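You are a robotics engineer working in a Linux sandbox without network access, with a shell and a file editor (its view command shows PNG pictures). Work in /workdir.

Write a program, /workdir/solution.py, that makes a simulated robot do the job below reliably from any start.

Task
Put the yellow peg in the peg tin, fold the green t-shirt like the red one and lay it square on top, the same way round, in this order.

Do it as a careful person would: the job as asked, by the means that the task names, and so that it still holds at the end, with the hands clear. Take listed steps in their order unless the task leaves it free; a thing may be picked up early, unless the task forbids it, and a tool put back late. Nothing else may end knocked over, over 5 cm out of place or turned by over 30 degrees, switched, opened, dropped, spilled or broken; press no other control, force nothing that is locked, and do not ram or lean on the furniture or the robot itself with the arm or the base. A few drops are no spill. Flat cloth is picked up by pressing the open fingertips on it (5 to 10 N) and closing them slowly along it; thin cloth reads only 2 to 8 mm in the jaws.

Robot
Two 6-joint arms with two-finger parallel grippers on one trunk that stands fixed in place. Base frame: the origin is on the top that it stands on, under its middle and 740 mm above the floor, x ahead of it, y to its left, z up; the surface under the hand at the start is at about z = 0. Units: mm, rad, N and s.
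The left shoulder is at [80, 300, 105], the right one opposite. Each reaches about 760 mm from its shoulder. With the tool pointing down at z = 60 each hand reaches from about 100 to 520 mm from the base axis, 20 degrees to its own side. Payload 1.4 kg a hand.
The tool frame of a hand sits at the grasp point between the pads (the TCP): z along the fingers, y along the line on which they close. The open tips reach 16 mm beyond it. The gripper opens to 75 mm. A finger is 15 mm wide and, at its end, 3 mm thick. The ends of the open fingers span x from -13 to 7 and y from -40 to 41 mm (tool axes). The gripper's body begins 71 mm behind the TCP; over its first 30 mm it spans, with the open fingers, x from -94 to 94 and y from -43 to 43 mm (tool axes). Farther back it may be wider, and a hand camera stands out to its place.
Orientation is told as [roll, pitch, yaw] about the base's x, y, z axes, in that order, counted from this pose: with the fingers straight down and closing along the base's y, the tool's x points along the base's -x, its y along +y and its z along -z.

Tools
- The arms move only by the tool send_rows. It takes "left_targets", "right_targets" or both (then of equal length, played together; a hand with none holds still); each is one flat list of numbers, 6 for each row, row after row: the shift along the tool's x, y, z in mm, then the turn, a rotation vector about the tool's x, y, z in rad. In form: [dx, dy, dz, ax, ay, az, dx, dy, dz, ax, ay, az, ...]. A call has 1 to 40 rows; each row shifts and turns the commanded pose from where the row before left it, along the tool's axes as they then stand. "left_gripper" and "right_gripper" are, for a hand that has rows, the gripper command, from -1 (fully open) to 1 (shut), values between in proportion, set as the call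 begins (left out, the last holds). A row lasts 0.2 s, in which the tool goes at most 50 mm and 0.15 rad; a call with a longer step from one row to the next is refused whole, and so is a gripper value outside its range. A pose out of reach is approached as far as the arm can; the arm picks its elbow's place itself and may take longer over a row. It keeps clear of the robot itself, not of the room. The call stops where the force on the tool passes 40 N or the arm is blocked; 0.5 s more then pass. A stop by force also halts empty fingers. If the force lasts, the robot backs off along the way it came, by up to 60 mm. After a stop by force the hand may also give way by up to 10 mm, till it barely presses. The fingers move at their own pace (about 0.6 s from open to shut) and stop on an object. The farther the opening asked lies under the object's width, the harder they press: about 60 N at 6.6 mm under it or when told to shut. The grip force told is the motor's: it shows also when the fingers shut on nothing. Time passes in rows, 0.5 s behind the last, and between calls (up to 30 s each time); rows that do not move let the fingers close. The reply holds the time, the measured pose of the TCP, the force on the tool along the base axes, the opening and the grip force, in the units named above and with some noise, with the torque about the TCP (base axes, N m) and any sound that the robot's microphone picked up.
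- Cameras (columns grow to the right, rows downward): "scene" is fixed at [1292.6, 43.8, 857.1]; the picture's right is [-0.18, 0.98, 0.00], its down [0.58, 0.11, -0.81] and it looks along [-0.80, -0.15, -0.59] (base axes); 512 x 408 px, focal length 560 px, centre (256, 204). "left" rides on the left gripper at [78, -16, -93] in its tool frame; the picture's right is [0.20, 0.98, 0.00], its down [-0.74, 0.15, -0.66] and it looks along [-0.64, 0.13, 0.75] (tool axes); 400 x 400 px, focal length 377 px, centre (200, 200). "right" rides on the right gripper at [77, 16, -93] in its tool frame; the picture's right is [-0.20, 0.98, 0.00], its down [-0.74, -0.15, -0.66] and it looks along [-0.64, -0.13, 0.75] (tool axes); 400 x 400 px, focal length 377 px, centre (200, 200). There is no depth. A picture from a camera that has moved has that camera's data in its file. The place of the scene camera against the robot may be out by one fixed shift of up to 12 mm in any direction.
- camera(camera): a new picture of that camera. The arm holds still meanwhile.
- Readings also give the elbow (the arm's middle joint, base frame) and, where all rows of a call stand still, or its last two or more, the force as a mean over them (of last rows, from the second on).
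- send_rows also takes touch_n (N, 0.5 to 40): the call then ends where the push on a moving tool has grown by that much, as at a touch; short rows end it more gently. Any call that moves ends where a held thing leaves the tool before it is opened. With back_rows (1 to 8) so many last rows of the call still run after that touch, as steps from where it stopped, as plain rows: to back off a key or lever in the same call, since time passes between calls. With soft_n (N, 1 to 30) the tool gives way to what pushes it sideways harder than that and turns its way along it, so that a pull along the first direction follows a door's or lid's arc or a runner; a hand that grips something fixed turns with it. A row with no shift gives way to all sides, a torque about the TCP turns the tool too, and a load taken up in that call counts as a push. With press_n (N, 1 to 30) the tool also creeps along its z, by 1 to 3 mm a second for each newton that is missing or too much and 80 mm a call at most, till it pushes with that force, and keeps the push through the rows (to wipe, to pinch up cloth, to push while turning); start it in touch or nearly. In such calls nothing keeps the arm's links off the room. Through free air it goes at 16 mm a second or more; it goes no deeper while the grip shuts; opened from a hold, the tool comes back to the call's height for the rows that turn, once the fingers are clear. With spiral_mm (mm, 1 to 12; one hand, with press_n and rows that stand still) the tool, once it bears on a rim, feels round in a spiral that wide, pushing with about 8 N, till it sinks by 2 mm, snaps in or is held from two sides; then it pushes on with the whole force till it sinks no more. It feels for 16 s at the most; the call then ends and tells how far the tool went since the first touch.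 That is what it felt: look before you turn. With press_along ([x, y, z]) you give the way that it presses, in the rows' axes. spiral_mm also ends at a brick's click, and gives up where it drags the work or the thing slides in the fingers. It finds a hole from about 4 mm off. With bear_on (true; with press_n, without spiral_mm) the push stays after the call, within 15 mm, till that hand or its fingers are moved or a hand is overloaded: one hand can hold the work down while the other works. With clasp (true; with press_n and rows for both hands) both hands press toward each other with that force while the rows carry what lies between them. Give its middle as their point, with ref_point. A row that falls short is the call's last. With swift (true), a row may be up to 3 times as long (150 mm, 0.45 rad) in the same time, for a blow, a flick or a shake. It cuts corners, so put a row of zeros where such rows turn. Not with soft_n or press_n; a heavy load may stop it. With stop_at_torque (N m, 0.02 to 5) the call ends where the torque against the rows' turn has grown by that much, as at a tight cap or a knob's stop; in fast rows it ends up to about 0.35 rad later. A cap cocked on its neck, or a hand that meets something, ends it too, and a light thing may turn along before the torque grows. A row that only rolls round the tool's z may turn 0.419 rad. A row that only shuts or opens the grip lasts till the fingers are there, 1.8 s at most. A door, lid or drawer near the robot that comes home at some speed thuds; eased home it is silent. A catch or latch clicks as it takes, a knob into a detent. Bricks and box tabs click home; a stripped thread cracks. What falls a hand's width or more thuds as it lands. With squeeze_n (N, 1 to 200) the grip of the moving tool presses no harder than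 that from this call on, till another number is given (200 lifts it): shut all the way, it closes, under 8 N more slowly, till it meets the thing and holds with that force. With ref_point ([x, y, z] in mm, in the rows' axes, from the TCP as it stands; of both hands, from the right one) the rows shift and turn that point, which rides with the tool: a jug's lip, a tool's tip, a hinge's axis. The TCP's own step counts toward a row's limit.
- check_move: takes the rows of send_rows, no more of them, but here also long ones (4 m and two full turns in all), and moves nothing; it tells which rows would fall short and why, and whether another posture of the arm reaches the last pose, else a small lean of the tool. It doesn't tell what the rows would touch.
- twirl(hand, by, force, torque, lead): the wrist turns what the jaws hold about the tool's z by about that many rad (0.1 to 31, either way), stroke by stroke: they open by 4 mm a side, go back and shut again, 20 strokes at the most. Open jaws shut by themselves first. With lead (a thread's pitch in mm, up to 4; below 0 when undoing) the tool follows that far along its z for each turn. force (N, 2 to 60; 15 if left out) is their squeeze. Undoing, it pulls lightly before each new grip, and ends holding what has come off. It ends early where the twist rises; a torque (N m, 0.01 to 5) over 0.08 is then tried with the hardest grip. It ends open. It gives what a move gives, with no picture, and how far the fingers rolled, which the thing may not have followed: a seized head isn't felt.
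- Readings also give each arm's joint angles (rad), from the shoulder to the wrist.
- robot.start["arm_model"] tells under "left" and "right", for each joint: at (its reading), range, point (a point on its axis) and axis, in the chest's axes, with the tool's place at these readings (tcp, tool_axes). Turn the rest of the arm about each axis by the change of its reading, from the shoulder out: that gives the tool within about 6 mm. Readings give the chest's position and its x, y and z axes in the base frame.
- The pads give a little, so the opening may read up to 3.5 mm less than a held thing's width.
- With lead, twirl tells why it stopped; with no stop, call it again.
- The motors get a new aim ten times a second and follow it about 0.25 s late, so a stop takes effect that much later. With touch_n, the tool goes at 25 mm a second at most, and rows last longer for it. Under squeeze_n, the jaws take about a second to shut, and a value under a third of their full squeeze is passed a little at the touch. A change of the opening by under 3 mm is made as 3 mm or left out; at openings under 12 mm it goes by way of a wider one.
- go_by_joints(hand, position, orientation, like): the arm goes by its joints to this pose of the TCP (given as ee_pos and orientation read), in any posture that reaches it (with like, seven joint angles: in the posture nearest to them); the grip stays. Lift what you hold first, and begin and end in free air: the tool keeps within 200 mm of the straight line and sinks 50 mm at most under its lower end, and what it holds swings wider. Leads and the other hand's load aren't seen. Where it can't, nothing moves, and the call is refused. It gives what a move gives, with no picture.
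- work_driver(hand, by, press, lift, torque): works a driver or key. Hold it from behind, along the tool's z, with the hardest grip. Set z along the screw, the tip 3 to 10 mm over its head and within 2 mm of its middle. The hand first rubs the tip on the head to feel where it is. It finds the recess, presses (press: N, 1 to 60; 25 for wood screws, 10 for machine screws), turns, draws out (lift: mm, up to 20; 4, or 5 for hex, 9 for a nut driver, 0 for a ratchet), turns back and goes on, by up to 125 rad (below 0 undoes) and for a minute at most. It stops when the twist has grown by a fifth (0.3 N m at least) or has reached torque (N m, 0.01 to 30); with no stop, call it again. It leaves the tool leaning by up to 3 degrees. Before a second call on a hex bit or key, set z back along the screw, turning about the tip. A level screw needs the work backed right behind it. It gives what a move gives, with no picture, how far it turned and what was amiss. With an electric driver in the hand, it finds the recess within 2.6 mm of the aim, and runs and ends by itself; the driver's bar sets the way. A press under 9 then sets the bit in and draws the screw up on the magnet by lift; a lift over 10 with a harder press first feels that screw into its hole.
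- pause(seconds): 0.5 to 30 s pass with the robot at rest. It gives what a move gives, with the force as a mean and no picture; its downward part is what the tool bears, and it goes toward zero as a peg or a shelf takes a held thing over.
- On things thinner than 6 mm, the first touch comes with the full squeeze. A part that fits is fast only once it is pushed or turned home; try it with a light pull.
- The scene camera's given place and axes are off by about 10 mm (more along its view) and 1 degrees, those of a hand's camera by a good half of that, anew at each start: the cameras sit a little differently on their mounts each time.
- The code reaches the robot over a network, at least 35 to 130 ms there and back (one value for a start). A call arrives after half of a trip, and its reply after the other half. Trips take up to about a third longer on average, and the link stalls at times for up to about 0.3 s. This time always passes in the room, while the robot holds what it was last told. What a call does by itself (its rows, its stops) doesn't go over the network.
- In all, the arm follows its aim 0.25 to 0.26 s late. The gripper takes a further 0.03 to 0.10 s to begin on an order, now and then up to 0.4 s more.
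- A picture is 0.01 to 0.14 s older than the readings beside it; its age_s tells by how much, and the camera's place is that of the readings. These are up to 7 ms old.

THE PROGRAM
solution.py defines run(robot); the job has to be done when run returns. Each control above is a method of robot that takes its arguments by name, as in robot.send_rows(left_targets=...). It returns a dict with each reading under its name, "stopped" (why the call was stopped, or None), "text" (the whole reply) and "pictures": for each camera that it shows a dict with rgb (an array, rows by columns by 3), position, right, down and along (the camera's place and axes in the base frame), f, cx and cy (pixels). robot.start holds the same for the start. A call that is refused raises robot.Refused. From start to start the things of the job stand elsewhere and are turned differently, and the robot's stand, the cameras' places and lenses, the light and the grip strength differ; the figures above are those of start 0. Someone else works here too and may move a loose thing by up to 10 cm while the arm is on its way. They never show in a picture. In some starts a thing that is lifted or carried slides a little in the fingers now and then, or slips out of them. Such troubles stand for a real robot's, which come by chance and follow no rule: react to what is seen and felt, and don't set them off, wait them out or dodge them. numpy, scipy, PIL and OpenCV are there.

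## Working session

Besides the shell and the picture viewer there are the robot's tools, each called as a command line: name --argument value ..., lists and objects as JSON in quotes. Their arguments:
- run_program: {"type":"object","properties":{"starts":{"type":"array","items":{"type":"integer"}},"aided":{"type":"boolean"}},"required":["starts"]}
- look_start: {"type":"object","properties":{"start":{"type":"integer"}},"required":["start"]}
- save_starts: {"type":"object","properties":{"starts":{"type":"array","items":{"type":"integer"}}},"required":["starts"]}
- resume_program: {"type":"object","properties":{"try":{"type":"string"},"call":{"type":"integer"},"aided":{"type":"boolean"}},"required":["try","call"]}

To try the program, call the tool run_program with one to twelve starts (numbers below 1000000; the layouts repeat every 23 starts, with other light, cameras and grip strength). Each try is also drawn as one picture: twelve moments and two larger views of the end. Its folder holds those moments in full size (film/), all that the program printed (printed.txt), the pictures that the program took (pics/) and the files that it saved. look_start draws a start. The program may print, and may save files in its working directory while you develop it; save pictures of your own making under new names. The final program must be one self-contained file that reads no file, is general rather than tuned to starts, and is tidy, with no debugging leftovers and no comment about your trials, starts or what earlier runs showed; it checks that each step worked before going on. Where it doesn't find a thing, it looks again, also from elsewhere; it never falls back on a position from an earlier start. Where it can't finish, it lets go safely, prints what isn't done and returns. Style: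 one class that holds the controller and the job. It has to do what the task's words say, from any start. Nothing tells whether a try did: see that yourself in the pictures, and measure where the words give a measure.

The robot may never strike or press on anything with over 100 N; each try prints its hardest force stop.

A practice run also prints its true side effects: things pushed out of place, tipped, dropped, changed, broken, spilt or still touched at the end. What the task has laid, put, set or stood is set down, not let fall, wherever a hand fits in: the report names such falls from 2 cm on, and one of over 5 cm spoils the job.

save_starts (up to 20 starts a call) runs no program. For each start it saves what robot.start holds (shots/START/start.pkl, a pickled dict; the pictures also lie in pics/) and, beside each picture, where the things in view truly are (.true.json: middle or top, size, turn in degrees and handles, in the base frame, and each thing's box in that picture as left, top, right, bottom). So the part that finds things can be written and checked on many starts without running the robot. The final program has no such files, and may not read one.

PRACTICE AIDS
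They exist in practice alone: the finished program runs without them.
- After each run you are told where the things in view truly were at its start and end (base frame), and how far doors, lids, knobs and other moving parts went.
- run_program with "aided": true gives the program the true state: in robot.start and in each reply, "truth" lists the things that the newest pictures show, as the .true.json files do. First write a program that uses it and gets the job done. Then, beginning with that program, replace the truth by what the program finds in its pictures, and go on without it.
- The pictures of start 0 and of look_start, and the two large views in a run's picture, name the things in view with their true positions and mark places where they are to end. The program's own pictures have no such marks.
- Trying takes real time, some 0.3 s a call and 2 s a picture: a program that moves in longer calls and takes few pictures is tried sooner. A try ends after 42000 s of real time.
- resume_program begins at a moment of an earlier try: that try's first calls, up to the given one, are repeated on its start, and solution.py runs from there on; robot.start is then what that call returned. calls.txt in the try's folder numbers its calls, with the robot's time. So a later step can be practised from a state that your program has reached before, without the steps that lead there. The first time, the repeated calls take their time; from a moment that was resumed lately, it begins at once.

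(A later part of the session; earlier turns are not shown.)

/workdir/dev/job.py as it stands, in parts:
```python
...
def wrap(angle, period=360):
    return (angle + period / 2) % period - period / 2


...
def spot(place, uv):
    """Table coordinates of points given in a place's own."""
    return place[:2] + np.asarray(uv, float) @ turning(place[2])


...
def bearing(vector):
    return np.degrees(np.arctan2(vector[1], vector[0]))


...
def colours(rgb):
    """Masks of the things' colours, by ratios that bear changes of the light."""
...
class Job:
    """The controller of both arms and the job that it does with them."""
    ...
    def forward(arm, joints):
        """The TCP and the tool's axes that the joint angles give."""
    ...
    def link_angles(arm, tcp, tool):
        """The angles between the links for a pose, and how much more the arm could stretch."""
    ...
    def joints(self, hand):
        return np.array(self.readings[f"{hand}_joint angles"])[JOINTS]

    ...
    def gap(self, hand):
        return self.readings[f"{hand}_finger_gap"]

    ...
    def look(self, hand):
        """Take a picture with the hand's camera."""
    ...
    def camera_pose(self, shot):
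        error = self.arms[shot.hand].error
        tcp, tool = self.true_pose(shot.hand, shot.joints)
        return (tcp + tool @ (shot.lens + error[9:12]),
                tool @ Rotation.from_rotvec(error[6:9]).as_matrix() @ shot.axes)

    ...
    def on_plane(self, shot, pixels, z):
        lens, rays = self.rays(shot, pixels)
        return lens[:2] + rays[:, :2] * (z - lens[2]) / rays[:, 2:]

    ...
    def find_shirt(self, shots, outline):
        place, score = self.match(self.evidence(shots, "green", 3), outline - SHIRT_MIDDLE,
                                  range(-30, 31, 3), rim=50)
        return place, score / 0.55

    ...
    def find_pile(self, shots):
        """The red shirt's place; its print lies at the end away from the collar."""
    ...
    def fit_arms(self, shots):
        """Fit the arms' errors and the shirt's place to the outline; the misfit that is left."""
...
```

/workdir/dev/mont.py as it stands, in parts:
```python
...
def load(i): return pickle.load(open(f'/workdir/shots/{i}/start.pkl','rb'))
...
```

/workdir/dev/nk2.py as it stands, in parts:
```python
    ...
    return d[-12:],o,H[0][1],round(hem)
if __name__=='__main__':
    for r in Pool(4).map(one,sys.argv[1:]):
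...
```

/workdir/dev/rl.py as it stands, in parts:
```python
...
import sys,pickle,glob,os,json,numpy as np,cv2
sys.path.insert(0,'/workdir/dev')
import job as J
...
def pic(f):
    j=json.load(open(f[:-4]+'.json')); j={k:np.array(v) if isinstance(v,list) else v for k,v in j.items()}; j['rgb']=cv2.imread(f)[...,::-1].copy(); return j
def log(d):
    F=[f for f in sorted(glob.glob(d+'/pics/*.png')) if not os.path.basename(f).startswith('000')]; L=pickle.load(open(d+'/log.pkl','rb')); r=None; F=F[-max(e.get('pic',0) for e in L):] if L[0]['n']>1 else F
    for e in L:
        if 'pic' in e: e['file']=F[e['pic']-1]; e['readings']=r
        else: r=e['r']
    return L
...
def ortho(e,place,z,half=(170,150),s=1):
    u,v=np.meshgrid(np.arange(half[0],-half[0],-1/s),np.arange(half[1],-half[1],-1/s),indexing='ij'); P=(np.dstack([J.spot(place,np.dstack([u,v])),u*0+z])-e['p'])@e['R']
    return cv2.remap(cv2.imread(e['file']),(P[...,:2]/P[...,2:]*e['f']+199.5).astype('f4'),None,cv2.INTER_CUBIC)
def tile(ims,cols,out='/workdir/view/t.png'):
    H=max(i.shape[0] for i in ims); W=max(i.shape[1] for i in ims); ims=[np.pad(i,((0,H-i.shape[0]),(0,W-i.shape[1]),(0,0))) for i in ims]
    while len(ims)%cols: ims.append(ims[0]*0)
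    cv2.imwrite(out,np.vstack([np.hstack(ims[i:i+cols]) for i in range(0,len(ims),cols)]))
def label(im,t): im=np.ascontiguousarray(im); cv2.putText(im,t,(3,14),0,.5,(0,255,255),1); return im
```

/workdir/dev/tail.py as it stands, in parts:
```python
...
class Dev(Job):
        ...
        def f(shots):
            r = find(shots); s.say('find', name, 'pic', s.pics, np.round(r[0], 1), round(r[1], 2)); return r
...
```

```bash
cd /workdir && sed -n 720,1095p solution.py
```

```text
            return place, points, np.median(abs(self.off_shirt(place, flat)))

        def cuff(place):
            return spot(place, np.multiply(SLEEVE_GRIP, (1, side)))

        for _ in range(3):
            self.cloth, points, _ = fit(self.measure_shirt(hand, spot(self.cloth, (240, 0)), outline))
            u, v = (local(self.cloth, points) * (1, side)).T
            far_side = v[(u > 60) & (u < 410) & (v < -55)]
            place, _, misfit = fit([self.look_from_near(hand, cuff(self.cloth), 122, self.cloth[2])])
            if misfit < 4 and distance(cuff(place), cuff(self.cloth)) < 30:
                self.cloth = place
                return -np.median(far_side) if len(far_side) else FOLD_LINE
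        raise RuntimeError(f"the {hand} sleeve is not where it should be")

    def room_at_cuff(self, hand):
        """How far the finger that reaches round a cuff would stay from the tin."""
        finger = spot(self.cloth, np.add(SLEEVE_GRIP, (0, 20)) * (1, SIDE[hand]))
        return np.hypot(*np.maximum(abs(local(self.tin, finger)) - TIN / 2, 0))

    def fold_side(self, hand, first):
        """Carry a sleeve over the shirt's back, so that the whole side folds in behind it."""
        side = SIDE[hand]

        def pose(u, v, z):
            return self.reach(hand, spot(self.cloth, (u, side * v)), z, attitude(self.cloth[2]), 165)

        for attempt in range(4):
            spare = FOLD_LINE - self.locate_sleeve(hand, first)
            if not first and abs(spare) > 30:
                raise RuntimeError("the first side of the green shirt hasn't stayed folded")
            line = FOLD_LINE + (0 if first else np.clip(spare, -8, 8))
            inward = 4 * attempt + np.clip(22 - self.room_at_cuff(hand), 0, 9)
            grip = np.subtract(SLEEVE_GRIP, (0, inward))
            self.travel(hand, pose(*grip, 50), 40)
            touched = self.pinch([hand], lambda _, z: pose(*grip, z), 40, -8 - 2.5 * attempt)
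            if self.holds(hand):
                u, v = local(self.cloth, touched[hand]) * (1, side)
                end_u, end_v = u - 17, 2 * line - v + 44
                way = [(u, v, 14)] + arch((u, v, 14), (end_u, end_v, 16), 58, 6)
                if self.move({hand: [pose(*point) for point in way]}, step=140, turn=0.42, swift=True):
                    break
            self.let_go(hand)
        else:
            raise RuntimeError(f"the fingers keep no hold of the {hand} sleeve")
        away = ((3, 17), (9, 17), (25, 18), (45, 22), (60, 35), (65, 70))
        self.move({hand: [pose(end_u, end_v - on, z) for on, z in away]}, 18)
        self.rise(hand, 110)
        self.park(hand)

    def fold_sides(self):
        """Begin on the right, or on the left to draw the right cuff away from the tin."""
        first, second = HANDS if self.room_at_cuff("right") < 14 else reversed(HANDS)
        self.fold_side(first, True)
        self.fold_side(second, False)
        self.cloth = np.r_[spot(self.cloth, SHIRT_MIDDLE), self.cloth[2]]
        self.size = np.array([SHIRT_LENGTH, 2 * FOLD_LINE])
        self.measure_cloth()
        if np.any(abs(self.size - (SHIRT_LENGTH, 2 * FOLD_LINE)) > 35):
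            raise RuntimeError("the sides of the green shirt haven't stayed folded")

    def stroke(self, route, grips, depth, gap=OPEN):
        """Press fingertips on the cloth and lead it through the places of a route.

        `grips` gives each hand's point on the cloth, its yaw and its lean.
        """
        start, end = route[0], route[-1]

        def pose(hand, place, z):
            point, yaw, lean = grips[hand]
            return self.reach(hand, spot(place, point), z, attitude(yaw + place[2] - start[2], lean))

        def paths(stops):
            return {hand: [pose(hand, place, z) for place, z in stops] for hand in grips}

        for hand in grips:
            self.travel(hand, pose(hand, start, depth + 78), gap)
        self.move(paths([(start, depth + 32), (start, depth)]), step=15)
        places = [place for a, b in zip(route, route[1:]) for place in np.linspace(a, b, 7)[1:]]
        if self.move(paths([(place, depth) for place in places]), step=25):
            lags = {hand: np.r_[spot(end, grips[hand][0]) - self.tip(hand)[:2], 0] for hand in grips}
            self.move({hand: [pose(hand, end + lag, depth)] * 2 for hand, lag in lags.items()}, step=15)
        for hand in grips:
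            self.rise(hand, depth + 82)

    def slide(self, route, grips, depth):
        """Slide the shirt over the table and look where it has come to lie."""
        self.stroke([self.cloth] + route, grips, depth)
        if "right" in grips:
            self.park("right")
        self.cloth = route[-1]
        self.measure_cloth()

    def tin_edge(self):
        """How far the tin reaches to the left."""
        return spot(self.tin, rectangle(TIN))[:, 1].max()

    def centre_strip(self):
        """Slide the shirt, its sides folded in, to where both hands reach both of its ends.

        One hand would bend it on a long way sideways, so that is done with two.
        """
        for slack in (1, 1, 1.3, 1.6, 2):
            lowest = max(25, self.tin_edge() + 115)
            goal = np.array([155 + SHIRT_LENGTH / 2, max(lowest, min(self.cloth[1], 55)), 0])
            if np.all(abs(goal - self.cloth) / slack < (10, 15, 5)):
                return
            way = local(self.cloth, goal[:2])
            point = way / max(abs(way) / (120, 40))
            if abs(way[1]) > 45:
                grips = {hand: ((side * 120, point[1]), self.cloth[2] - side * 90, LEAN_IN)
                         for hand, side in SIDE.items()}
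            else:
                yaw = self.facing("left", spot(self.cloth, point), bearing(goal - self.cloth))
                grips = {"left": (point, yaw, 0)}
            self.slide([goal], grips, -6)
        raise RuntimeError("the green shirt can't be slid into the reach of both hands")

    def locate_neck(self, hand, neck):
        """The neck's place as the hand sees it from beside its shoulder, or None if it isn't there."""
        side = SIDE[hand]
        shot = self.look_from_near(hand, spot(neck, (30, side * 130)), 122, neck[2] - side * 100)
        points = self.on_plane(shot, shot.edges, 3)
        place = neck
        for depth in (55, 30):
            u, v = local(place, points).T
            top_edge = points[(u < depth) & (abs(v) < FOLD_LINE - 14)]
            if len(top_edge) < 50:
                return None
            place = self.fit_shirt(place, top_edge)
        return place if np.all(abs(place - neck) < (40, 40, 18)) else None

    def locate_hem(self, neck):
        """How much farther from the neck's place the hem lies now than on the flat shirt."""
        shifts = []
        for hand in HANDS:
            shot = self.look(hand)
            u, v = (local(neck, self.on_plane(shot, shot.edges, 5)) - (SHIRT_LENGTH, 0)).T
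            found = u[(u > -55) & (u < 35) & (abs(v) < FOLD_LINE - 10)]
            if len(found) > 60:
                shifts.append(np.median(found))
        return np.mean(shifts) if shifts else 0

    def at_shoulder(self, hand, neck, u, v, z, tilt=0):
        """Joint angles for a hand that leans in from its side of the shirt; v counts toward it."""
        side = SIDE[hand]
        tool = attitude(neck[2] - side * np.interp(u, (0, 200), (100, 90)), LEAN_IN, -side * tilt)
        return self.reach(hand, spot(neck, (u, side * v)), z, tool, 0)

    def pinch_shoulders(self, neck):
        """Take a shoulder in each hand; the (u, v) of each grip, or None.

        A hand that closes on nothing has pushed the cloth's edge back, and has moved toward the
        finger that bore the load. It tries again there, tilted onto its other finger.
        """
        grips, tilts, empty = {}, dict.fromkeys(HANDS, 4.5), HANDS
        for hand in HANDS:
            seen = self.locate_neck(hand, neck)
            if seen is None:
                return None
            u, v = local(neck, spot(seen, (12, SIDE[hand] * 70))) * (1, SIDE[hand])
            grips[hand] = np.array([u, v + np.clip((70 - v) / 2, -7, 7)])
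            self.travel(hand, self.at_shoulder(hand, neck, 60, 150, 90), 46)

        def pose(hand, z):
            return self.at_shoulder(hand, neck, *grips[hand], z, tilts[hand])

        for _ in range(3):
            self.move({hand: [pose(hand, 50)] for hand in empty}, 46)
            touched = self.pinch(empty, pose, 46, -2.5)
            empty = [hand for hand in empty if not self.holds(hand)]
            if not empty:
                return grips
            for hand in empty:
                if self.gap(hand) < 17:
                    drift = local(neck, self.tip(hand)[:2]) - local(neck, touched[hand])
                    tilts[hand] += 3 if drift[0] > 0 else -4
                    grips[hand][0] -= 7
                self.let_go(hand, 50)
        return None

    def fold_across(self):
        """Carry both shoulders over to the hem, which turns the collar and the print up.

        A thin pinch has less cloth beyond it, so it is carried farther.
        """
        def together(ways, gap=None):
            return self.move({hand: [self.at_shoulder(hand, neck, *point) for point in way]
                              for hand, way in ways.items()}, gap)

        for _ in range(3):
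            self.centre_strip()
            neck = np.r_[spot(self.cloth, (self.size[0] / 2 - SHIRT_LENGTH, 0)), self.cloth[2]]
            grips = self.pinch_shoulders(neck)
            if grips:
                thinner = 4.4 * LAYER - sum(map(self.gap, HANDS))
                end = SHIRT_LENGTH - 40 + np.clip(7 * thinner, 0, 10)
                ways = {hand: np.array([(u, v, 16)] + arch((u, v, 14), (end, v + 3, 22), 90, 15))
                        for hand, (u, v) in grips.items()}
                if together({hand: way[:-4] for hand, way in ways.items()}):
                    break
            for hand in HANDS:
                self.let_go(hand)
            self.park("right")
            self.measure_cloth()
        else:
            raise RuntimeError("the shoulders can't be carried to the hem")
        shift = self.locate_hem(neck)
        ways = {hand: way[-4:] + (shift, 0, 0) for hand, way in ways.items()}
        together(ways)
        away = np.array([(3, 0, 0), (9, 0, 0), (25, 0, 1), (40, 0, 11), (45, 0, 48), (0, 90, 68)])
        together({hand: way[-1] + away for hand, way in ways.items()}, 20)
        self.park("right")
        self.cloth = np.r_[spot(neck, (SHIRT_LENGTH + shift - FOLDED[0] / 2 + 10, 0)), neck[2] + 180]
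        self.size = FOLDED
        self.check_packet()

    def check_packet(self):
        self.measure_cloth()
        if np.any(abs(self.size - FOLDED) > 40):
            raise RuntimeError("the green shirt doesn't lie folded to the size of the red one")

    def turn_packet(self):
        """Slide the packet to a free part of the table and turn it to the pile's heading."""
        self.measure_pile()
        pile_edge = spot(self.pile, rectangle(FOLDED))[:, 1].min()
        free = np.array([400, min(max(150, self.tin_edge() + 170), pile_edge - 165)])
        turn = 1.08 * wrap(self.pile[2] - self.cloth[2])
        yaw = bearing((free + self.cloth[:2]) / 2 - self.arms["left"].base) - turn / 2
        route = [np.r_[free, self.cloth[2] + share * turn] for share in (0.1, 1)]
        self.slide(route, {"left": ((0, 0), yaw, 0)}, -2)

    def bring_beside_pile(self):
        """Slide the packet to the pile's right: in line with it, as far as the table's end allows."""
        for slack in (1, 1, 1.3, 1.6, 2):
            self.measure_pile()
            across = np.r_[self.pile[:2], wrap(self.pile[2], 180)]
            overhang = spot(across, rectangle(FOLDED) + BESIDE)[:, 0].max() - self.table_end
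            beside = BESIDE - (max(0, overhang - 30) / turning(across[2])[0, 0], 0)
            turn = wrap(self.pile[2] - self.cloth[2])
            if np.all(abs(np.r_[local(across, self.cloth[:2]) - beside, turn]) / slack < (14, 14, 3.5)):
                return
            goal = np.r_[spot(across, beside), self.cloth[2] + 1.08 * turn]
            yaw = bearing(goal[:2] - self.arms["left"].base) - turn
            if abs(wrap(yaw - bearing(self.cloth[:2] - self.arms["left"].base))) > 100:
                yaw = self.facing("left", self.cloth[:2], yaw)
            self.slide([goal], {"left": ((0, 0), yaw, 0)}, -2)
        raise RuntimeError("the folded shirt can't be lined up with the pile")

    def draw_onto_pile(self, attempt):
        """Pinch the packet's edge next to the pile, lift it over the pile and lay it down.

        A thin pinch has missed the packet's lower half and is let go again.
        """
        hand, opening, bite = "left", 64, 17 + 2 * attempt
        across = np.r_[spot(self.pile, (3, 0)), wrap(self.pile[2], 180)]
        packet = np.r_[spot(self.cloth, (-14, 0)), wrap(self.cloth[2], 180)]

        def grip(lean):
            return spot(packet, (0.25 * (lean - 8), self.size[1] / 2 - bite))

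        def tilted(xy, z, heading, lean, most, least=-40):
            for tilt in range(most, least, -1):
                joints, margin = self.solve(hand, np.r_[xy, z], attitude(heading, lean, tilt))
                if margin > 0.06:
                    return joints
            return None

        def plan(lean, least):
            """The ways over the pile and away from it.

            The cloth trails behind a leaning hand and toward where it came from, so such a hand
            goes farther out and farther on; so does one that holds a wide packet.
            """
            out = 0.3 * (lean - 8) - 0.035 * local(across, self.cloth[:2])[0]
            on = 0.85 * (self.size[1] - 180) + 0.1 * lean - 0.7 * least + 2 - bite
            way = [(*local(across, grip(lean)) + (0, 10), 35), (out, -115, 130), (out, -60, 148)]
            way += [(out, v + on, z) for v, z in ((-18, 170), (7, 165), (32, 140), (46, 100), (51, 58))]
            away = way[-1] + np.array([(0, 3, 0), (0, 10, 0), (0, 25, 2), (0, 35, 14), (0, 35, 54)])
            return [[tilted(spot(across, (u, v)), z, across[2], lean, 15 if v < -100 else 10, least)
                     for u, v, z in points] for points in (way, away)]

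        def at_grip(_, z):
            return tilted(grip(lean), z + 7, packet[2], lean, 15 + 2 * attempt)

        for least, lean in product((-5, -15, -25, -35), range(0, 39, 2)):
            way, away = plan(lean, least)
            if all(joints is not None for joints in way + away + [at_grip(hand, 75)]):
                break
        else:
            raise RuntimeError("the pile is out of reach")
        self.travel(hand, at_grip(hand, 75), opening)
        self.pinch([hand], at_grip, opening, -10 - 3 * attempt)
        if not (self.holds(hand, layers=3.5) and self.move({hand: way}, step=33)):
            self.let_go(hand)
            return False
        self.move({hand: away}, 30)
        self.rise(hand, 140)
        return True

    def lay_on_pile(self):
        for attempt in range(3):
            if self.draw_onto_pile(attempt):
                return
            self.check_packet()
            self.bring_beside_pile()
        raise RuntimeError("the fingers keep no hold of the folded shirt")

    def square_up(self):
        """Smooth both shoulders toward the collar end, and pull the shirt into line with the pile."""
        def pull(grip, by):
            yaw = bearing(spot(self.pile, grip) - self.arms["left"].base)
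            route = [self.pile, np.r_[spot(self.pile, by), self.pile[2]]]
            self.stroke(route, {"left": (grip, yaw, 0)}, PILE_TOP + 4, 40)

        ahead = 1 if abs(wrap(self.pile[2])) < 90 else -1
        for side in (-ahead, ahead):
            pull((-44, 50 * side), (-22, 0))
        for tries_left in (3, 2, 1, 0):
            points = self.measure_on_pile()
            u, v = points.T
            ends = v[u < u.min() + 70], v[u > u.max() - 70]
            collar, fold = ((end.max() + end.min()) / 2 for end in ends)
            aside, along = fold + 4 * ahead, (u.max() + u.min()) / 2
            if tries_left and (abs(aside) > 10 or aside * (fold - collar) > 50):
                back = -np.sign(aside)
                grip = (np.clip(20 + 2.5 * back * (collar - fold), 10, 45), 25 * back)
                pull(grip, (0, back * min(12 + 0.8 * abs(fold), 28)))
            elif tries_left and along > 6:
                pull((-30, 0), (-min(14 + along, 28), 0))
            else:
                break
        off = abs(np.array([points.max(axis=0), -points.min(axis=0)]) - PILE / 2).max()
        skew = abs(bearing((np.ptp(u) - 70, fold - collar)))
        if off > 25 or skew > 8:
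            raise RuntimeError(f"the green shirt lies {off:.0f} mm and {skew:.0f} degrees off the pile")

    # ------------------------------------------------------------ the job

    def steps(self):
        return [
            ("looking over the table", self.calibrate),
            ("putting the peg in the tin", self.put_peg_in_tin),
            ("folding the sides in", self.fold_sides),
            ("folding the shirt across", self.fold_across),
            ("turning the shirt", self.turn_packet),
            ("lining the shirt up with the pile", self.bring_beside_pile),
            ("laying the shirt on the pile", self.lay_on_pile),
            ("squaring the shirt on the pile", self.square_up),
        ]

    def withdraw(self):
        """Let go of what is still held and lift the hands clear."""
        for hand in HANDS:
            busy = self.tip(hand)[2] < 120 or self.gap(hand) < 17
            for action in [self.let_go] * int(busy) + [self.park]:
                try:
                    action(hand)
                except (RuntimeError, self.robot.Refused) as trouble:
                    print(f"Trouble while withdrawing: {trouble}.")

    def run(self):
        steps = self.steps()
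        try:
            while steps:
                steps[0][1]()
                steps.pop(0)
        except (RuntimeError, self.robot.Refused) as trouble:
            print(f"Stopped: {trouble}. Not done: {', '.join(name for name, _ in steps)}.")
        else:
            print("The peg is in the tin and the green shirt lies folded on the red one.")
        self.withdraw()


def run(robot):
    Job(robot).run()
```

```bash
cd /workdir && head -30 runs/062_start718/calls.txt | cut -c1-200; ls runs/062_start718/pics | grep png | tr '\n' ' '; cat runs/062_start718/pics/173_left.json
```

```text
1 4.1 s send_rows
2 8.2 s send_rows
3 10.6 s send_rows
4 10.7 s camera
5 12.4 s send_rows
6 12.4 s camera
7 20.2 s send_rows
8 20.3 s camera
9 27.2 s send_rows
10 27.3 s camera
11 30.3 s send_rows
12 30.4 s camera
13 34.8 s send_rows
14 41.8 s send_rows
15 41.9 s camera
16 49.6 s send_rows
17 49.7 s camera
18 54.5 s send_rows
19 54.6 s camera
20 57.6 s send_rows
21 57.7 s camera
22 61.8 s send_rows
23 66.6 s send_rows
24 66.7 s camera
25 75.1 s send_rows
26 75.2 s camera
27 81.9 s send_rows
28 82.0 s camera
29 83.7 s send_rows
30 83.8 s camera
000_left.png 000_right.png 000_scene.png 005_right.png 007_right.png 010_right.png 013_right.png 015_right.png 020_left.png 023_left.png 025_left.png 028_left.png 032_right.png 035_right.png 038_right.png 040_right.png 048_right.png 055_right.png 059_right.png 062_right.png 073_left.png 076_left.png 087_left.png 089_left.png 101_left.png 104_left.png 106_left.png 109_right.png 116_left.png 117_right.png 123_left.png 125_left.png 128_left.png 136_left.png 138_left.png 141_left.png 149_left.png 151_left.png 153_left.png 173_left.png {"position": [227.0, 397.4, 517.6], "right": [0.1806, -0.9273, -0.328], "down": [-0.9785, -0.1356, -0.1557],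 "along": [0.0998, 0.3491, -0.9317], "f": 376.9, "cx": 200.0, "cy": 200.0, "age_s": 0.089}
```

save_starts --starts '[718,719,720,721,722,723,724,725,726,727,728,729]'

```text
shots/718: start.pkl, pics/000_scene.true.json, pics/000_right.true.json, pics/000_left.true.json
shots/719: start.pkl, pics/000_scene.true.json, pics/000_right.true.json, pics/000_left.true.json
shots/720: start.pkl, pics/000_scene.true.json, pics/000_right.true.json, pics/000_left.true.json
shots/721: start.pkl, pics/000_scene.true.json, pics/000_right.true.json, pics/000_left.true.json
shots/722: start.pkl, pics/000_scene.true.json, pics/000_right.true.json, pics/000_left.true.json
shots/723: start.pkl, pics/000_scene.true.json, pics/000_right.true.json, pics/000_left.true.json
shots/724: start.pkl, pics/000_scene.true.json, pics/000_right.true.json, pics/000_left.true.json
shots/725: start.pkl, pics/000_scene.true.json, pics/000_right.true.json, pics/000_left.true.json
shots/726: start.pkl, pics/000_scene.true.json, pics/000_right.true.json, pics/000_left.true.json
shots/727: start.pkl, pics/000_scene.true.json, pics/000_right.true.json, pics/000_left.true.json
shots/728: start.pkl, pics/000_scene.true.json, pics/000_right.true.json, pics/000_left.true.json
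shots/729: start.pkl, pics/000_scene.true.json, pics/000_right.true.json, pics/000_left.true.json
```

```bash
cd /workdir && cat > dev/measure.py <<'EOF'
"""Offline: calibrate from a run's own pictures, then measure the red shirt (before) and the green one (after)."""
import sys,glob,pickle,os,cv2,numpy as np
sys.path.insert(0,'/workdir/dev')
from rl import *
from multiprocessing import Pool
def one(d):
    n=int(d.split('start')[-1]); st=pickle.load(open(f'/workdir/shots/{n}/start.pkl','rb'))
    j=J.Job(NS(start=st)); j.readings=dict(st)
    def mk(f):
        hand=f.split('_')[-1][:-4]; p=pic(f); arm=j.arms[hand]
        A=np.array([p['right'],p['down'],p['along']]).T
        tool=J.Rotation.from_matrix(A@arm.lens_axes.T).as_matrix(); tcp=p['position']-tool@arm.lens
        q=arm.zero+arm.sign*j.link_angles(arm,tcp,tool)[0]
        def r(x):
            t,R=j.forward(arm,x); return np.r_[t-tcp,200*J.Rotation.from_matrix(R.T@tool).as_rotvec()]
        best=None
        for q0 in (q,arm.limits.mean(1),np.array([0,-.2,1.3,1.45,1,2]),np.array([0,-.2,1.3,1.45,2.1,-2])):
            s=J.least_squares(r,np.clip(q0,arm.limits[:,0]-.02,arm.limits[:,1]+.02),bounds=(arm.limits[:,0]-.05,arm.limits[:,1]+.05))
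            if best is None or s.cost<best.cost: best=s
            if s.cost<.5: break
        full=np.zeros(7); full[J.JOINTS]=best.x
        j.readings[f'{hand}_joint angles']=full; j.readings[f'{hand}_finger_gap']=75
        j.robot.camera=lambda camera:dict(pictures={camera:p}); s=j.look(hand); s.file=f; return s
    F=[f for f in sorted(glob.glob(d+'/pics/*.png')) if not os.path.basename(f).startswith('000')]
    S=[mk(f) for f in F]
    k=[s.hand for s in S].index('left')
    mid,_=j.find_shirt(S[:k-4],J.SHIRT); j.cloth=np.r_[J.spot(mid,-J.SHIRT_MIDDLE),mid[2]]
    j.fit_arms(S[k-4:k-2]); j.fit_arms(S[k-4:k+2]); mis=j.fit_arms(S[k-4:k+4])
    L=[s for s in S[k+4:] if s.hand=='left']
    sc=[j.find_pile([s]) for s in L]; i=max(i for i,s in enumerate(sc) if s[1]>.93*max(x[1] for x in sc)); pile=sc[i][0]
    def view(s,z):
        lens,ax=j.camera_pose(s); return ortho(dict(p=lens,R=ax,f=s.focal,file=s.file),pile,z,(140,130),2)
    def outline(im,col):
        m=J.colours(im[...,::-1].astype('f4'))[col].astype('u1'); m=cv2.morphologyEx(m,cv2.MORPH_OPEN,np.ones((5,5)))
        n,l,t,c=cv2.connectedComponentsWithStats(m); m=(l==1+t[1:,4].argmax()).astype('u1')
        return max(cv2.findContours(m,0,1)[0],key=len)
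    a,b=view(L[i],36),view(S[-1],56)
    cr,cg=outline(a,'red'),outline(b,'green')
    def box(c):
        u=140-c[:,0,1]/2; v=130-c[:,0,0]/2; return np.array([u.min(),u.max(),v.min(),v.max()])
    R,G=box(cr),box(cg)
    cv2.drawContours(b,[cv2.convexHull(cr)],0,(0,0,255),1)
    txt=f"{n} misfit {mis:.1f} pile {np.round(pile)} red {R[1]-R[0]:.0f}x{R[3]-R[2]:.0f} green {G[1]-G[0]:.0f}x{G[3]-G[2]:.0f} edges out (collar,fold,right,left) {np.round((G-R)*(-1,1,-1,1))}"
    return label(b,f"{n}  {G[1]-G[0]:.0f} x {G[3]-G[2]:.0f}"),txt
if __name__=='__main__':
    with Pool(4) as P: out=P.map(one,sys.argv[1:])
    for _,t in out: print(t)
    for q in range(0,len(out),6): tile([o[0] for o in out[q:q+6]],3,f'/workdir/view/m{q//6}.png')
EOF
OMP_NUM_THREADS=1 python3 dev/measure.py runs/062_start7{18,19,20,21,22,23,24,25,26,27,28,29}
```

```text
718 misfit 1.0 pile [368. 586.  14.] red 218x183 green 218x202 edges out (collar,fold,right,left) [ 2. -2. 18.  0.]
719 misfit 0.6 pile [366. 444. -19.] red 212x178 green 224x202 edges out (collar,fold,right,left) [ 1. 12. 27. -3.]
720 misfit 1.0 pile [412. 506.  13.] red 215x180 green 214x212 edges out (collar,fold,right,left) [ 2. -2. 19. 13.]
721 misfit 1.1 pile [496. 554.   4.] red 218x180 green 220x191 edges out (collar,fold,right,left) [-6.  8. 19. -8.]
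722 misfit 0.9 pile [222. 562.  17.] red 214x180 green 219x200 edges out (collar,fold,right,left) [ 18. -14.  16.   4.]
723 misfit 0.9 pile [476. 576.  15.] red 215x180 green 212x203 edges out (collar,fold,right,left) [-6.  3. 21.  2.]
724 misfit 1.2 pile [352. 436.  -9.] red 214x182 green 213x192 edges out (collar,fold,right,left) [ 12. -13.  14.  -4.]
725 misfit 0.7 pile [346. 488. -19.] red 210x175 green 211x204 edges out (collar,fold,right,left) [-12.  14.   8.  22.]
726 misfit 0.9 pile [388. 560. -11.] red 214x180 green 222x202 edges out (collar,fold,right,left) [-1.  8. 13.  8.]
727 misfit 0.7 pile [428. 444.  26.] red 214x182 green 221x192 edges out (collar,fold,right,left) [-2. 10.  6.  4.]
728 misfit 1.2 pile [226. 592.  15.] red 217x180 green 212x203 edges out (collar,fold,right,left) [ 10. -15.  22.   1.]
729 misfit 0.7 pile [450. 536.  30.] red 218x178 green 224x195 edges out (collar,fold,right,left) [ 8. -2. 10.  6.]
```

View /workdir/view/m0.png

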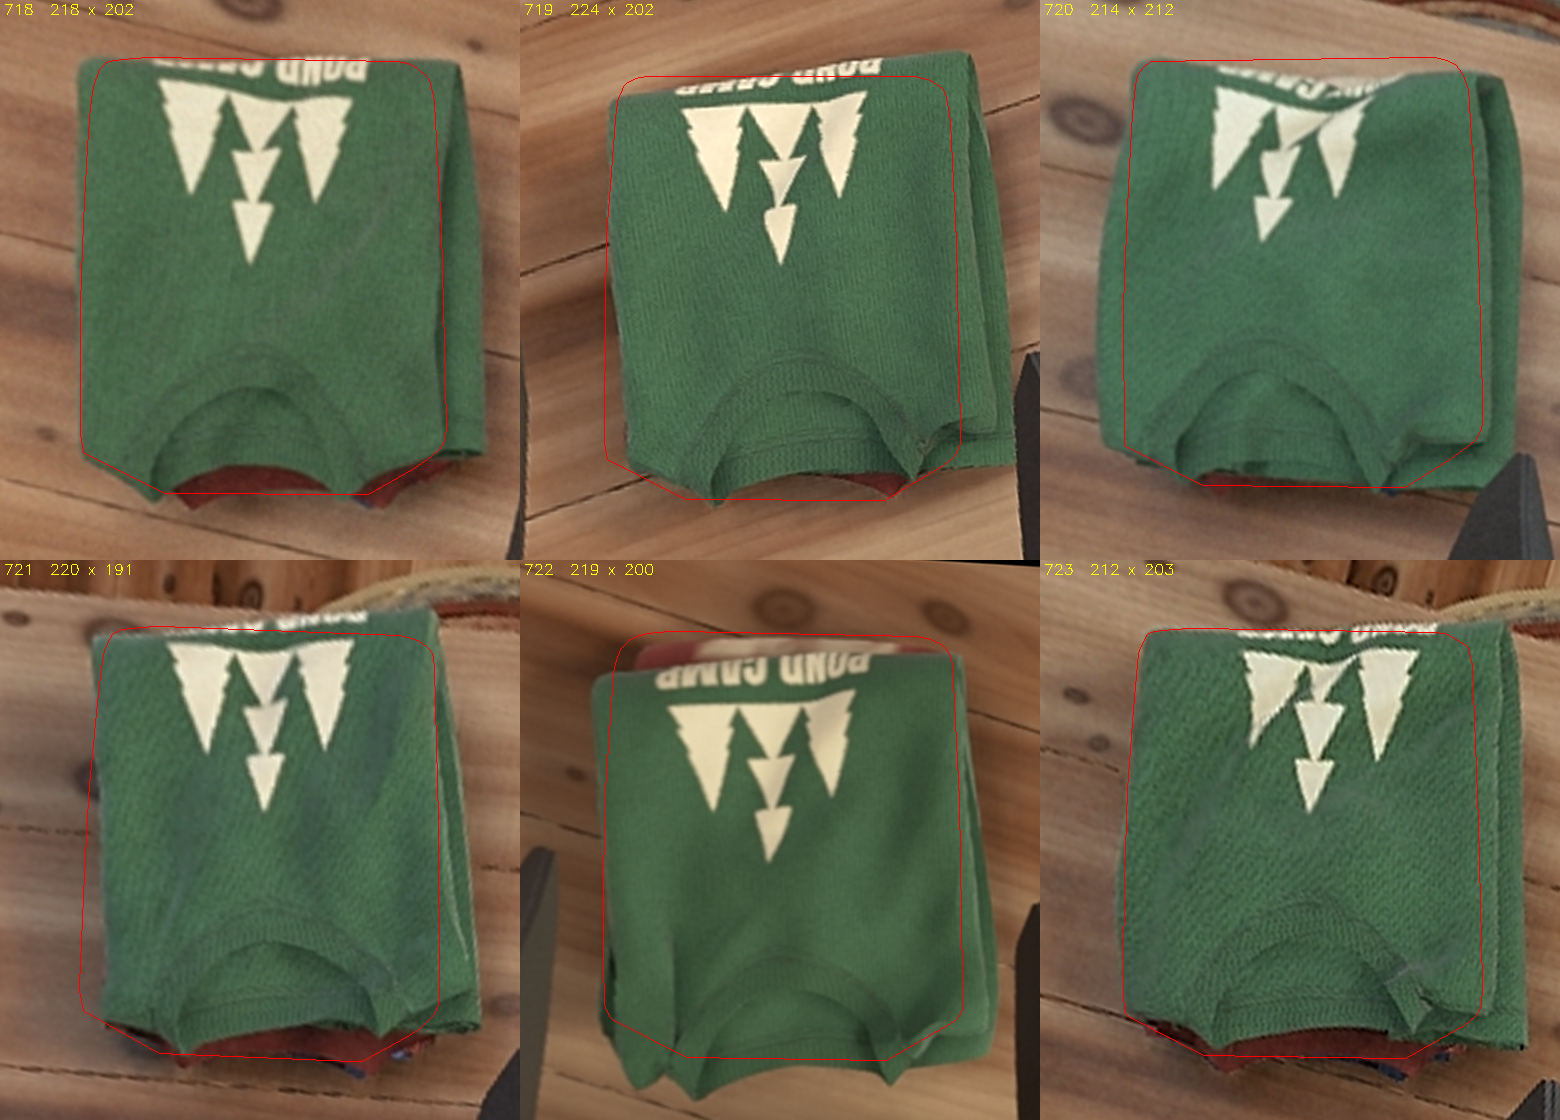

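View /workdir/view/m1.png

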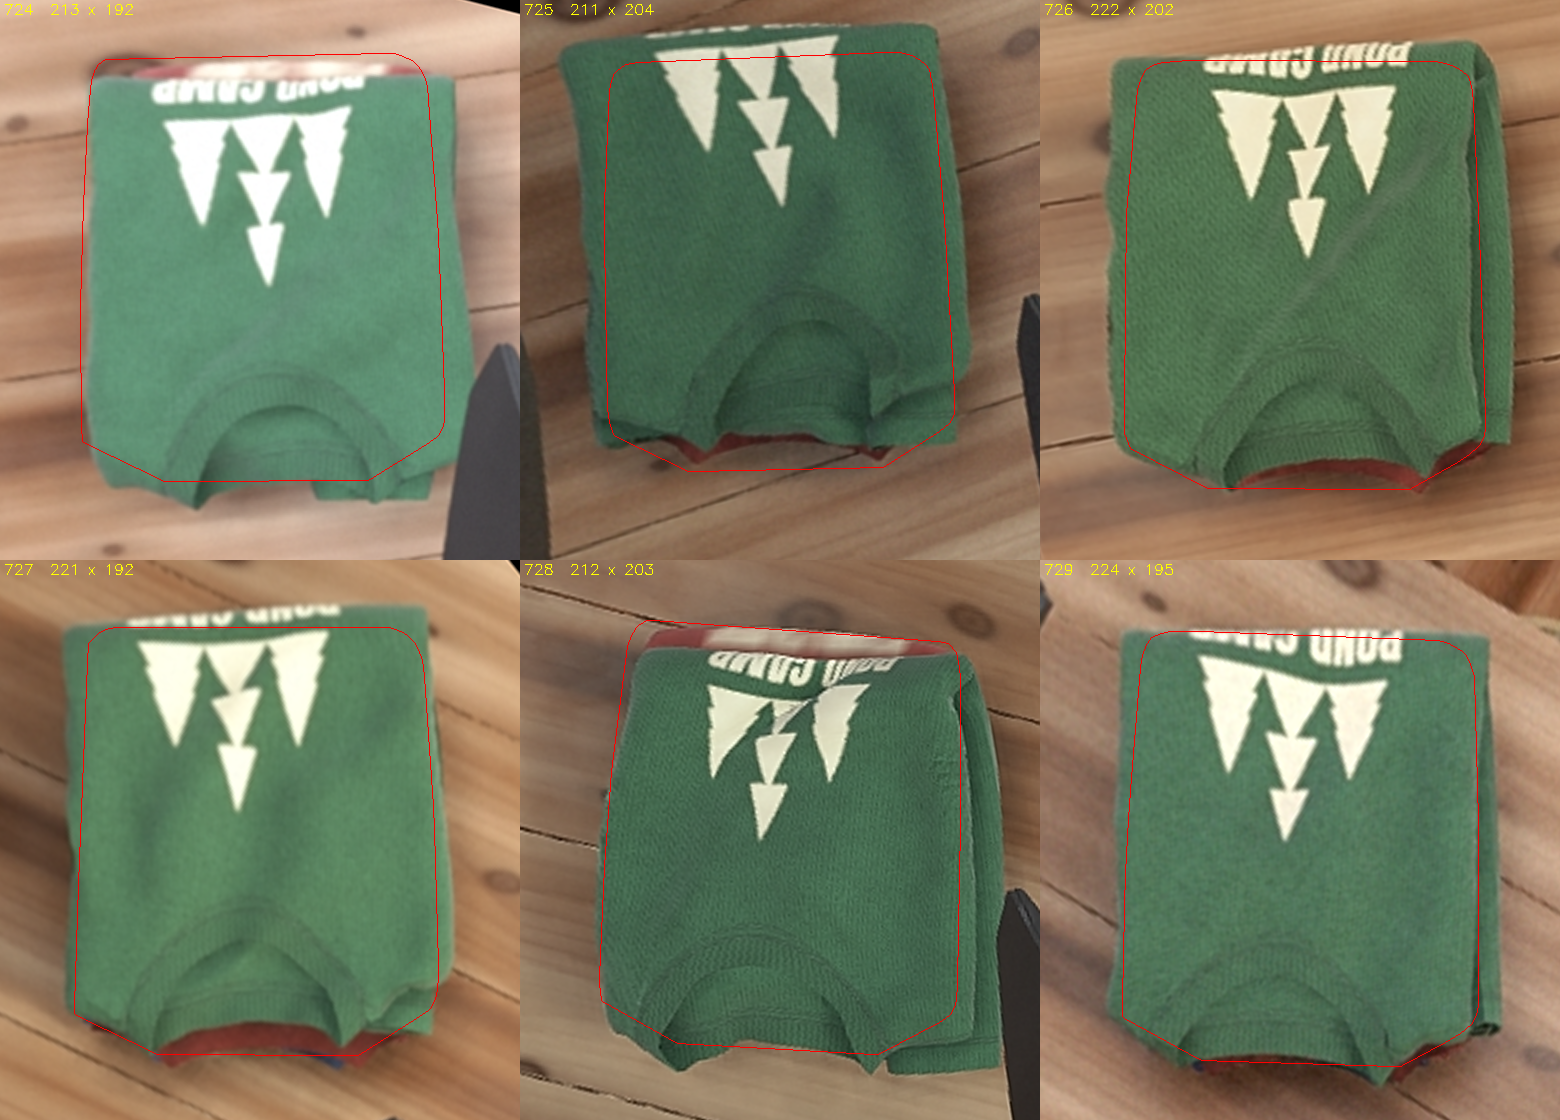

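```bash
cd /workdir; python3 - <<'EOF'
import pickle
L=pickle.load(open('dev/layouts.pkl','rb'))
print(type(L)); 
k=list(L)[0] if isinstance(L,dict) else 0
print(L[k])
EOF
cat shots/719/pics/000_scene.true.json | python3 -c "
import json,sys
for t in json.load(sys.stdin): print(t)" | cut -c1-400
```

```text
<class 'dict'>
{'yellow peg': {'name': 'yellow peg', 'centre': [463.0, -185.0, 8.0], 'size': [90.0, 16.0, 16.0], 'yaw': -22.0, 'tilt': 0, 'foot_top_z': [0.0, 16.0]}, 'camp tin': {'name': 'camp tin', 'top': [386.0, -327.0, 4.0], 'size': [104.0, 129.0], 'yaw': 112.0}, 'green t-shirt': {'name': 'green t-shirt', 'centre': [419.0, 60.0, 2.0], 'corners': [[304.0, 312.0, 3.0], [304.0, -192.0, 3.0], [650.0, -106.0, 2.0], [650.0, 227.0, 2.0]], 'top_z': 8.0, 'own_corners': [[650.0, 227.0, 2.0], [650.0, -106.0, 2.0], [304.0, -192.0, 3.0], [304.0, 312.0, 3.0]], 'lies_open': 1.0, 'neck': [216.0, 60.0, 2.0], 'box': [0, 0, 206, 324]}, 'peg tin': {'name': 'peg tin', 'centre': [386.0, -327.0, 18.0], 'size': [110.0, 135.0, 35.0], 'yaw': 112.0, 'tilt': 0, 'foot_top_z': [0.0, 35.0]}, 'dolly peg': {'name': 'dolly peg', 'centre': [405.0, -361.0, 12.0], 'size': [90.0, 16.0, 16.0], 'yaw': -158.0, 'tilt': 0, 'foot_top_z': [4.0, 20.0]}, 'folded red t-shirt': {'name': 'folded red t-shirt', 'centre': [502.0, 479.0, 31.0], 'size': [189.0, 229.0, 21.0], 'yaw': 98.0, 'tilt': 0, 'foot_top_z': [21.0, 42.0], 'box': [318, 140, 400, 299]}, 'folded blue t-shirt': {'name': 'folded blue t-shirt', 'centre': [500.0, 482.0, 10.0], 'size': [189.0, 229.0, 21.0], 'yaw': 96.0, 'tilt': 0, 'foot_top_z': [-2.0, 22.0], 'box': [324, 130, 400, 178]}, 'lamp battery': {'name': 'lamp battery', 'centre': [320.0, -620.0, 141.0], 'size': [40.0, 52.0, 42.0], 'yaw': 94.0, 'tilt': 0, 'foot_top_z': [120.0, 162.0]}, 'battery charger':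 {'name': 'battery charger', 'centre': [490.0, -680.0, 150.0], 'size': [140.0, 120.0, 60.0], 'yaw': -90.0, 'tilt': 0, 'foot_top_z': [120.0, 180.0]}, 'kitchen scale': {'name': 'kitchen scale', 'centre': [170.0, -680.0, 129.0], 'size': [170.0, 220.0, 18.0], 'yaw': 180.0, 'tilt': 0, 'foot_top_z': [120.0, 138.0]}, 'kitchen scale tare button': {'name': 'kitchen scale tare button', 'centre': [115.0, -594.0, 139.0], 'handles': [[115.0, -594.0, 141.0]], 'moves': 'slides', 'axis': [0.0, 0.0, -1.0], 'now': -0.0, 'shut_open': [0.0, 2.0]}}
time_s
things
```

```bash
cd /workdir && python3 - <<'EOF'
s=open('dev/measure.py').read()
a=s.index("    L=[s for s in S[k+4:]"); 
head=s[:a]
open('dev/calib_off.py','w').write(head+"    return j,S,k\n")
EOF
cat > dev/before.py <<'EOF'
import sys; sys.path.insert(0,'/workdir/dev')
from calib_off import *
def seq(d):
    j,S,k=one(d); out=[]
    for s in S[k+4:]:
        if s.hand!='left': continue
        lens,ax=j.camera_pose(s)
        if lens[2]<330: continue
        g=s.colours['green']&(s.clear>0); n,l,st,c=cv2.connectedComponentsWithStats(g.astype('u1'))
        if n<2: continue
        m=l==1+st[1:,4].argmax(); ys,xs=np.nonzero(m)
        z=56 if (s is S[-1] or (j.on_plane(s,np.c_[xs,ys],12).mean(0)[1]>400)) else 14
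        P=j.on_plane(s,np.c_[xs,ys],z); (cx,cy),(w,h),a=cv2.minAreaRect(P.astype('f4'))
        if max(w,h)>270 or min(w,h)<160: continue
        hull=cv2.fillConvexPoly(np.zeros(m.shape,'u1'),cv2.convexHull(np.c_[xs,ys].astype('i4')),1); hull=cv2.erode(hull,np.ones((21,21)))>0
        yy,xx=np.nonzero(hull&~g)
        if len(xx)<50: continue
        pr=J.bearing(j.on_plane(s,np.c_[xx,yy],z).mean(0)-(cx,cy)); a=pr+J.wrap(a-pr,90)
        out.append(label(ortho(dict(p=lens,R=ax,f=s.focal,file=s.file),np.array([cx,cy,a]),z,(125,115),1.4),f"{d[-3:]} {os.path.basename(s.file)[:3]} {min(w,h):.0f} z{z}"))
    return out
if __name__=='__main__':
    with Pool(4) as P: out=P.map(seq,sys.argv[1:])
    for q in range(0,len(out),4):
        rows=[]
        for o in out[q:q+4]:
            o=o if len(o)<=5 else o[:1]+o[-4:]
            rows+=o+[o[0]*0]*(5-len(o))
        tile(rows,5,f'/workdir/view/b{q//4}.png')
EOF
OMP_NUM_THREADS=1 python3 dev/before.py runs/062_start7{18,20,23,26,28,19,21,22,24,25,27,29}
```

```text
(no output)
```

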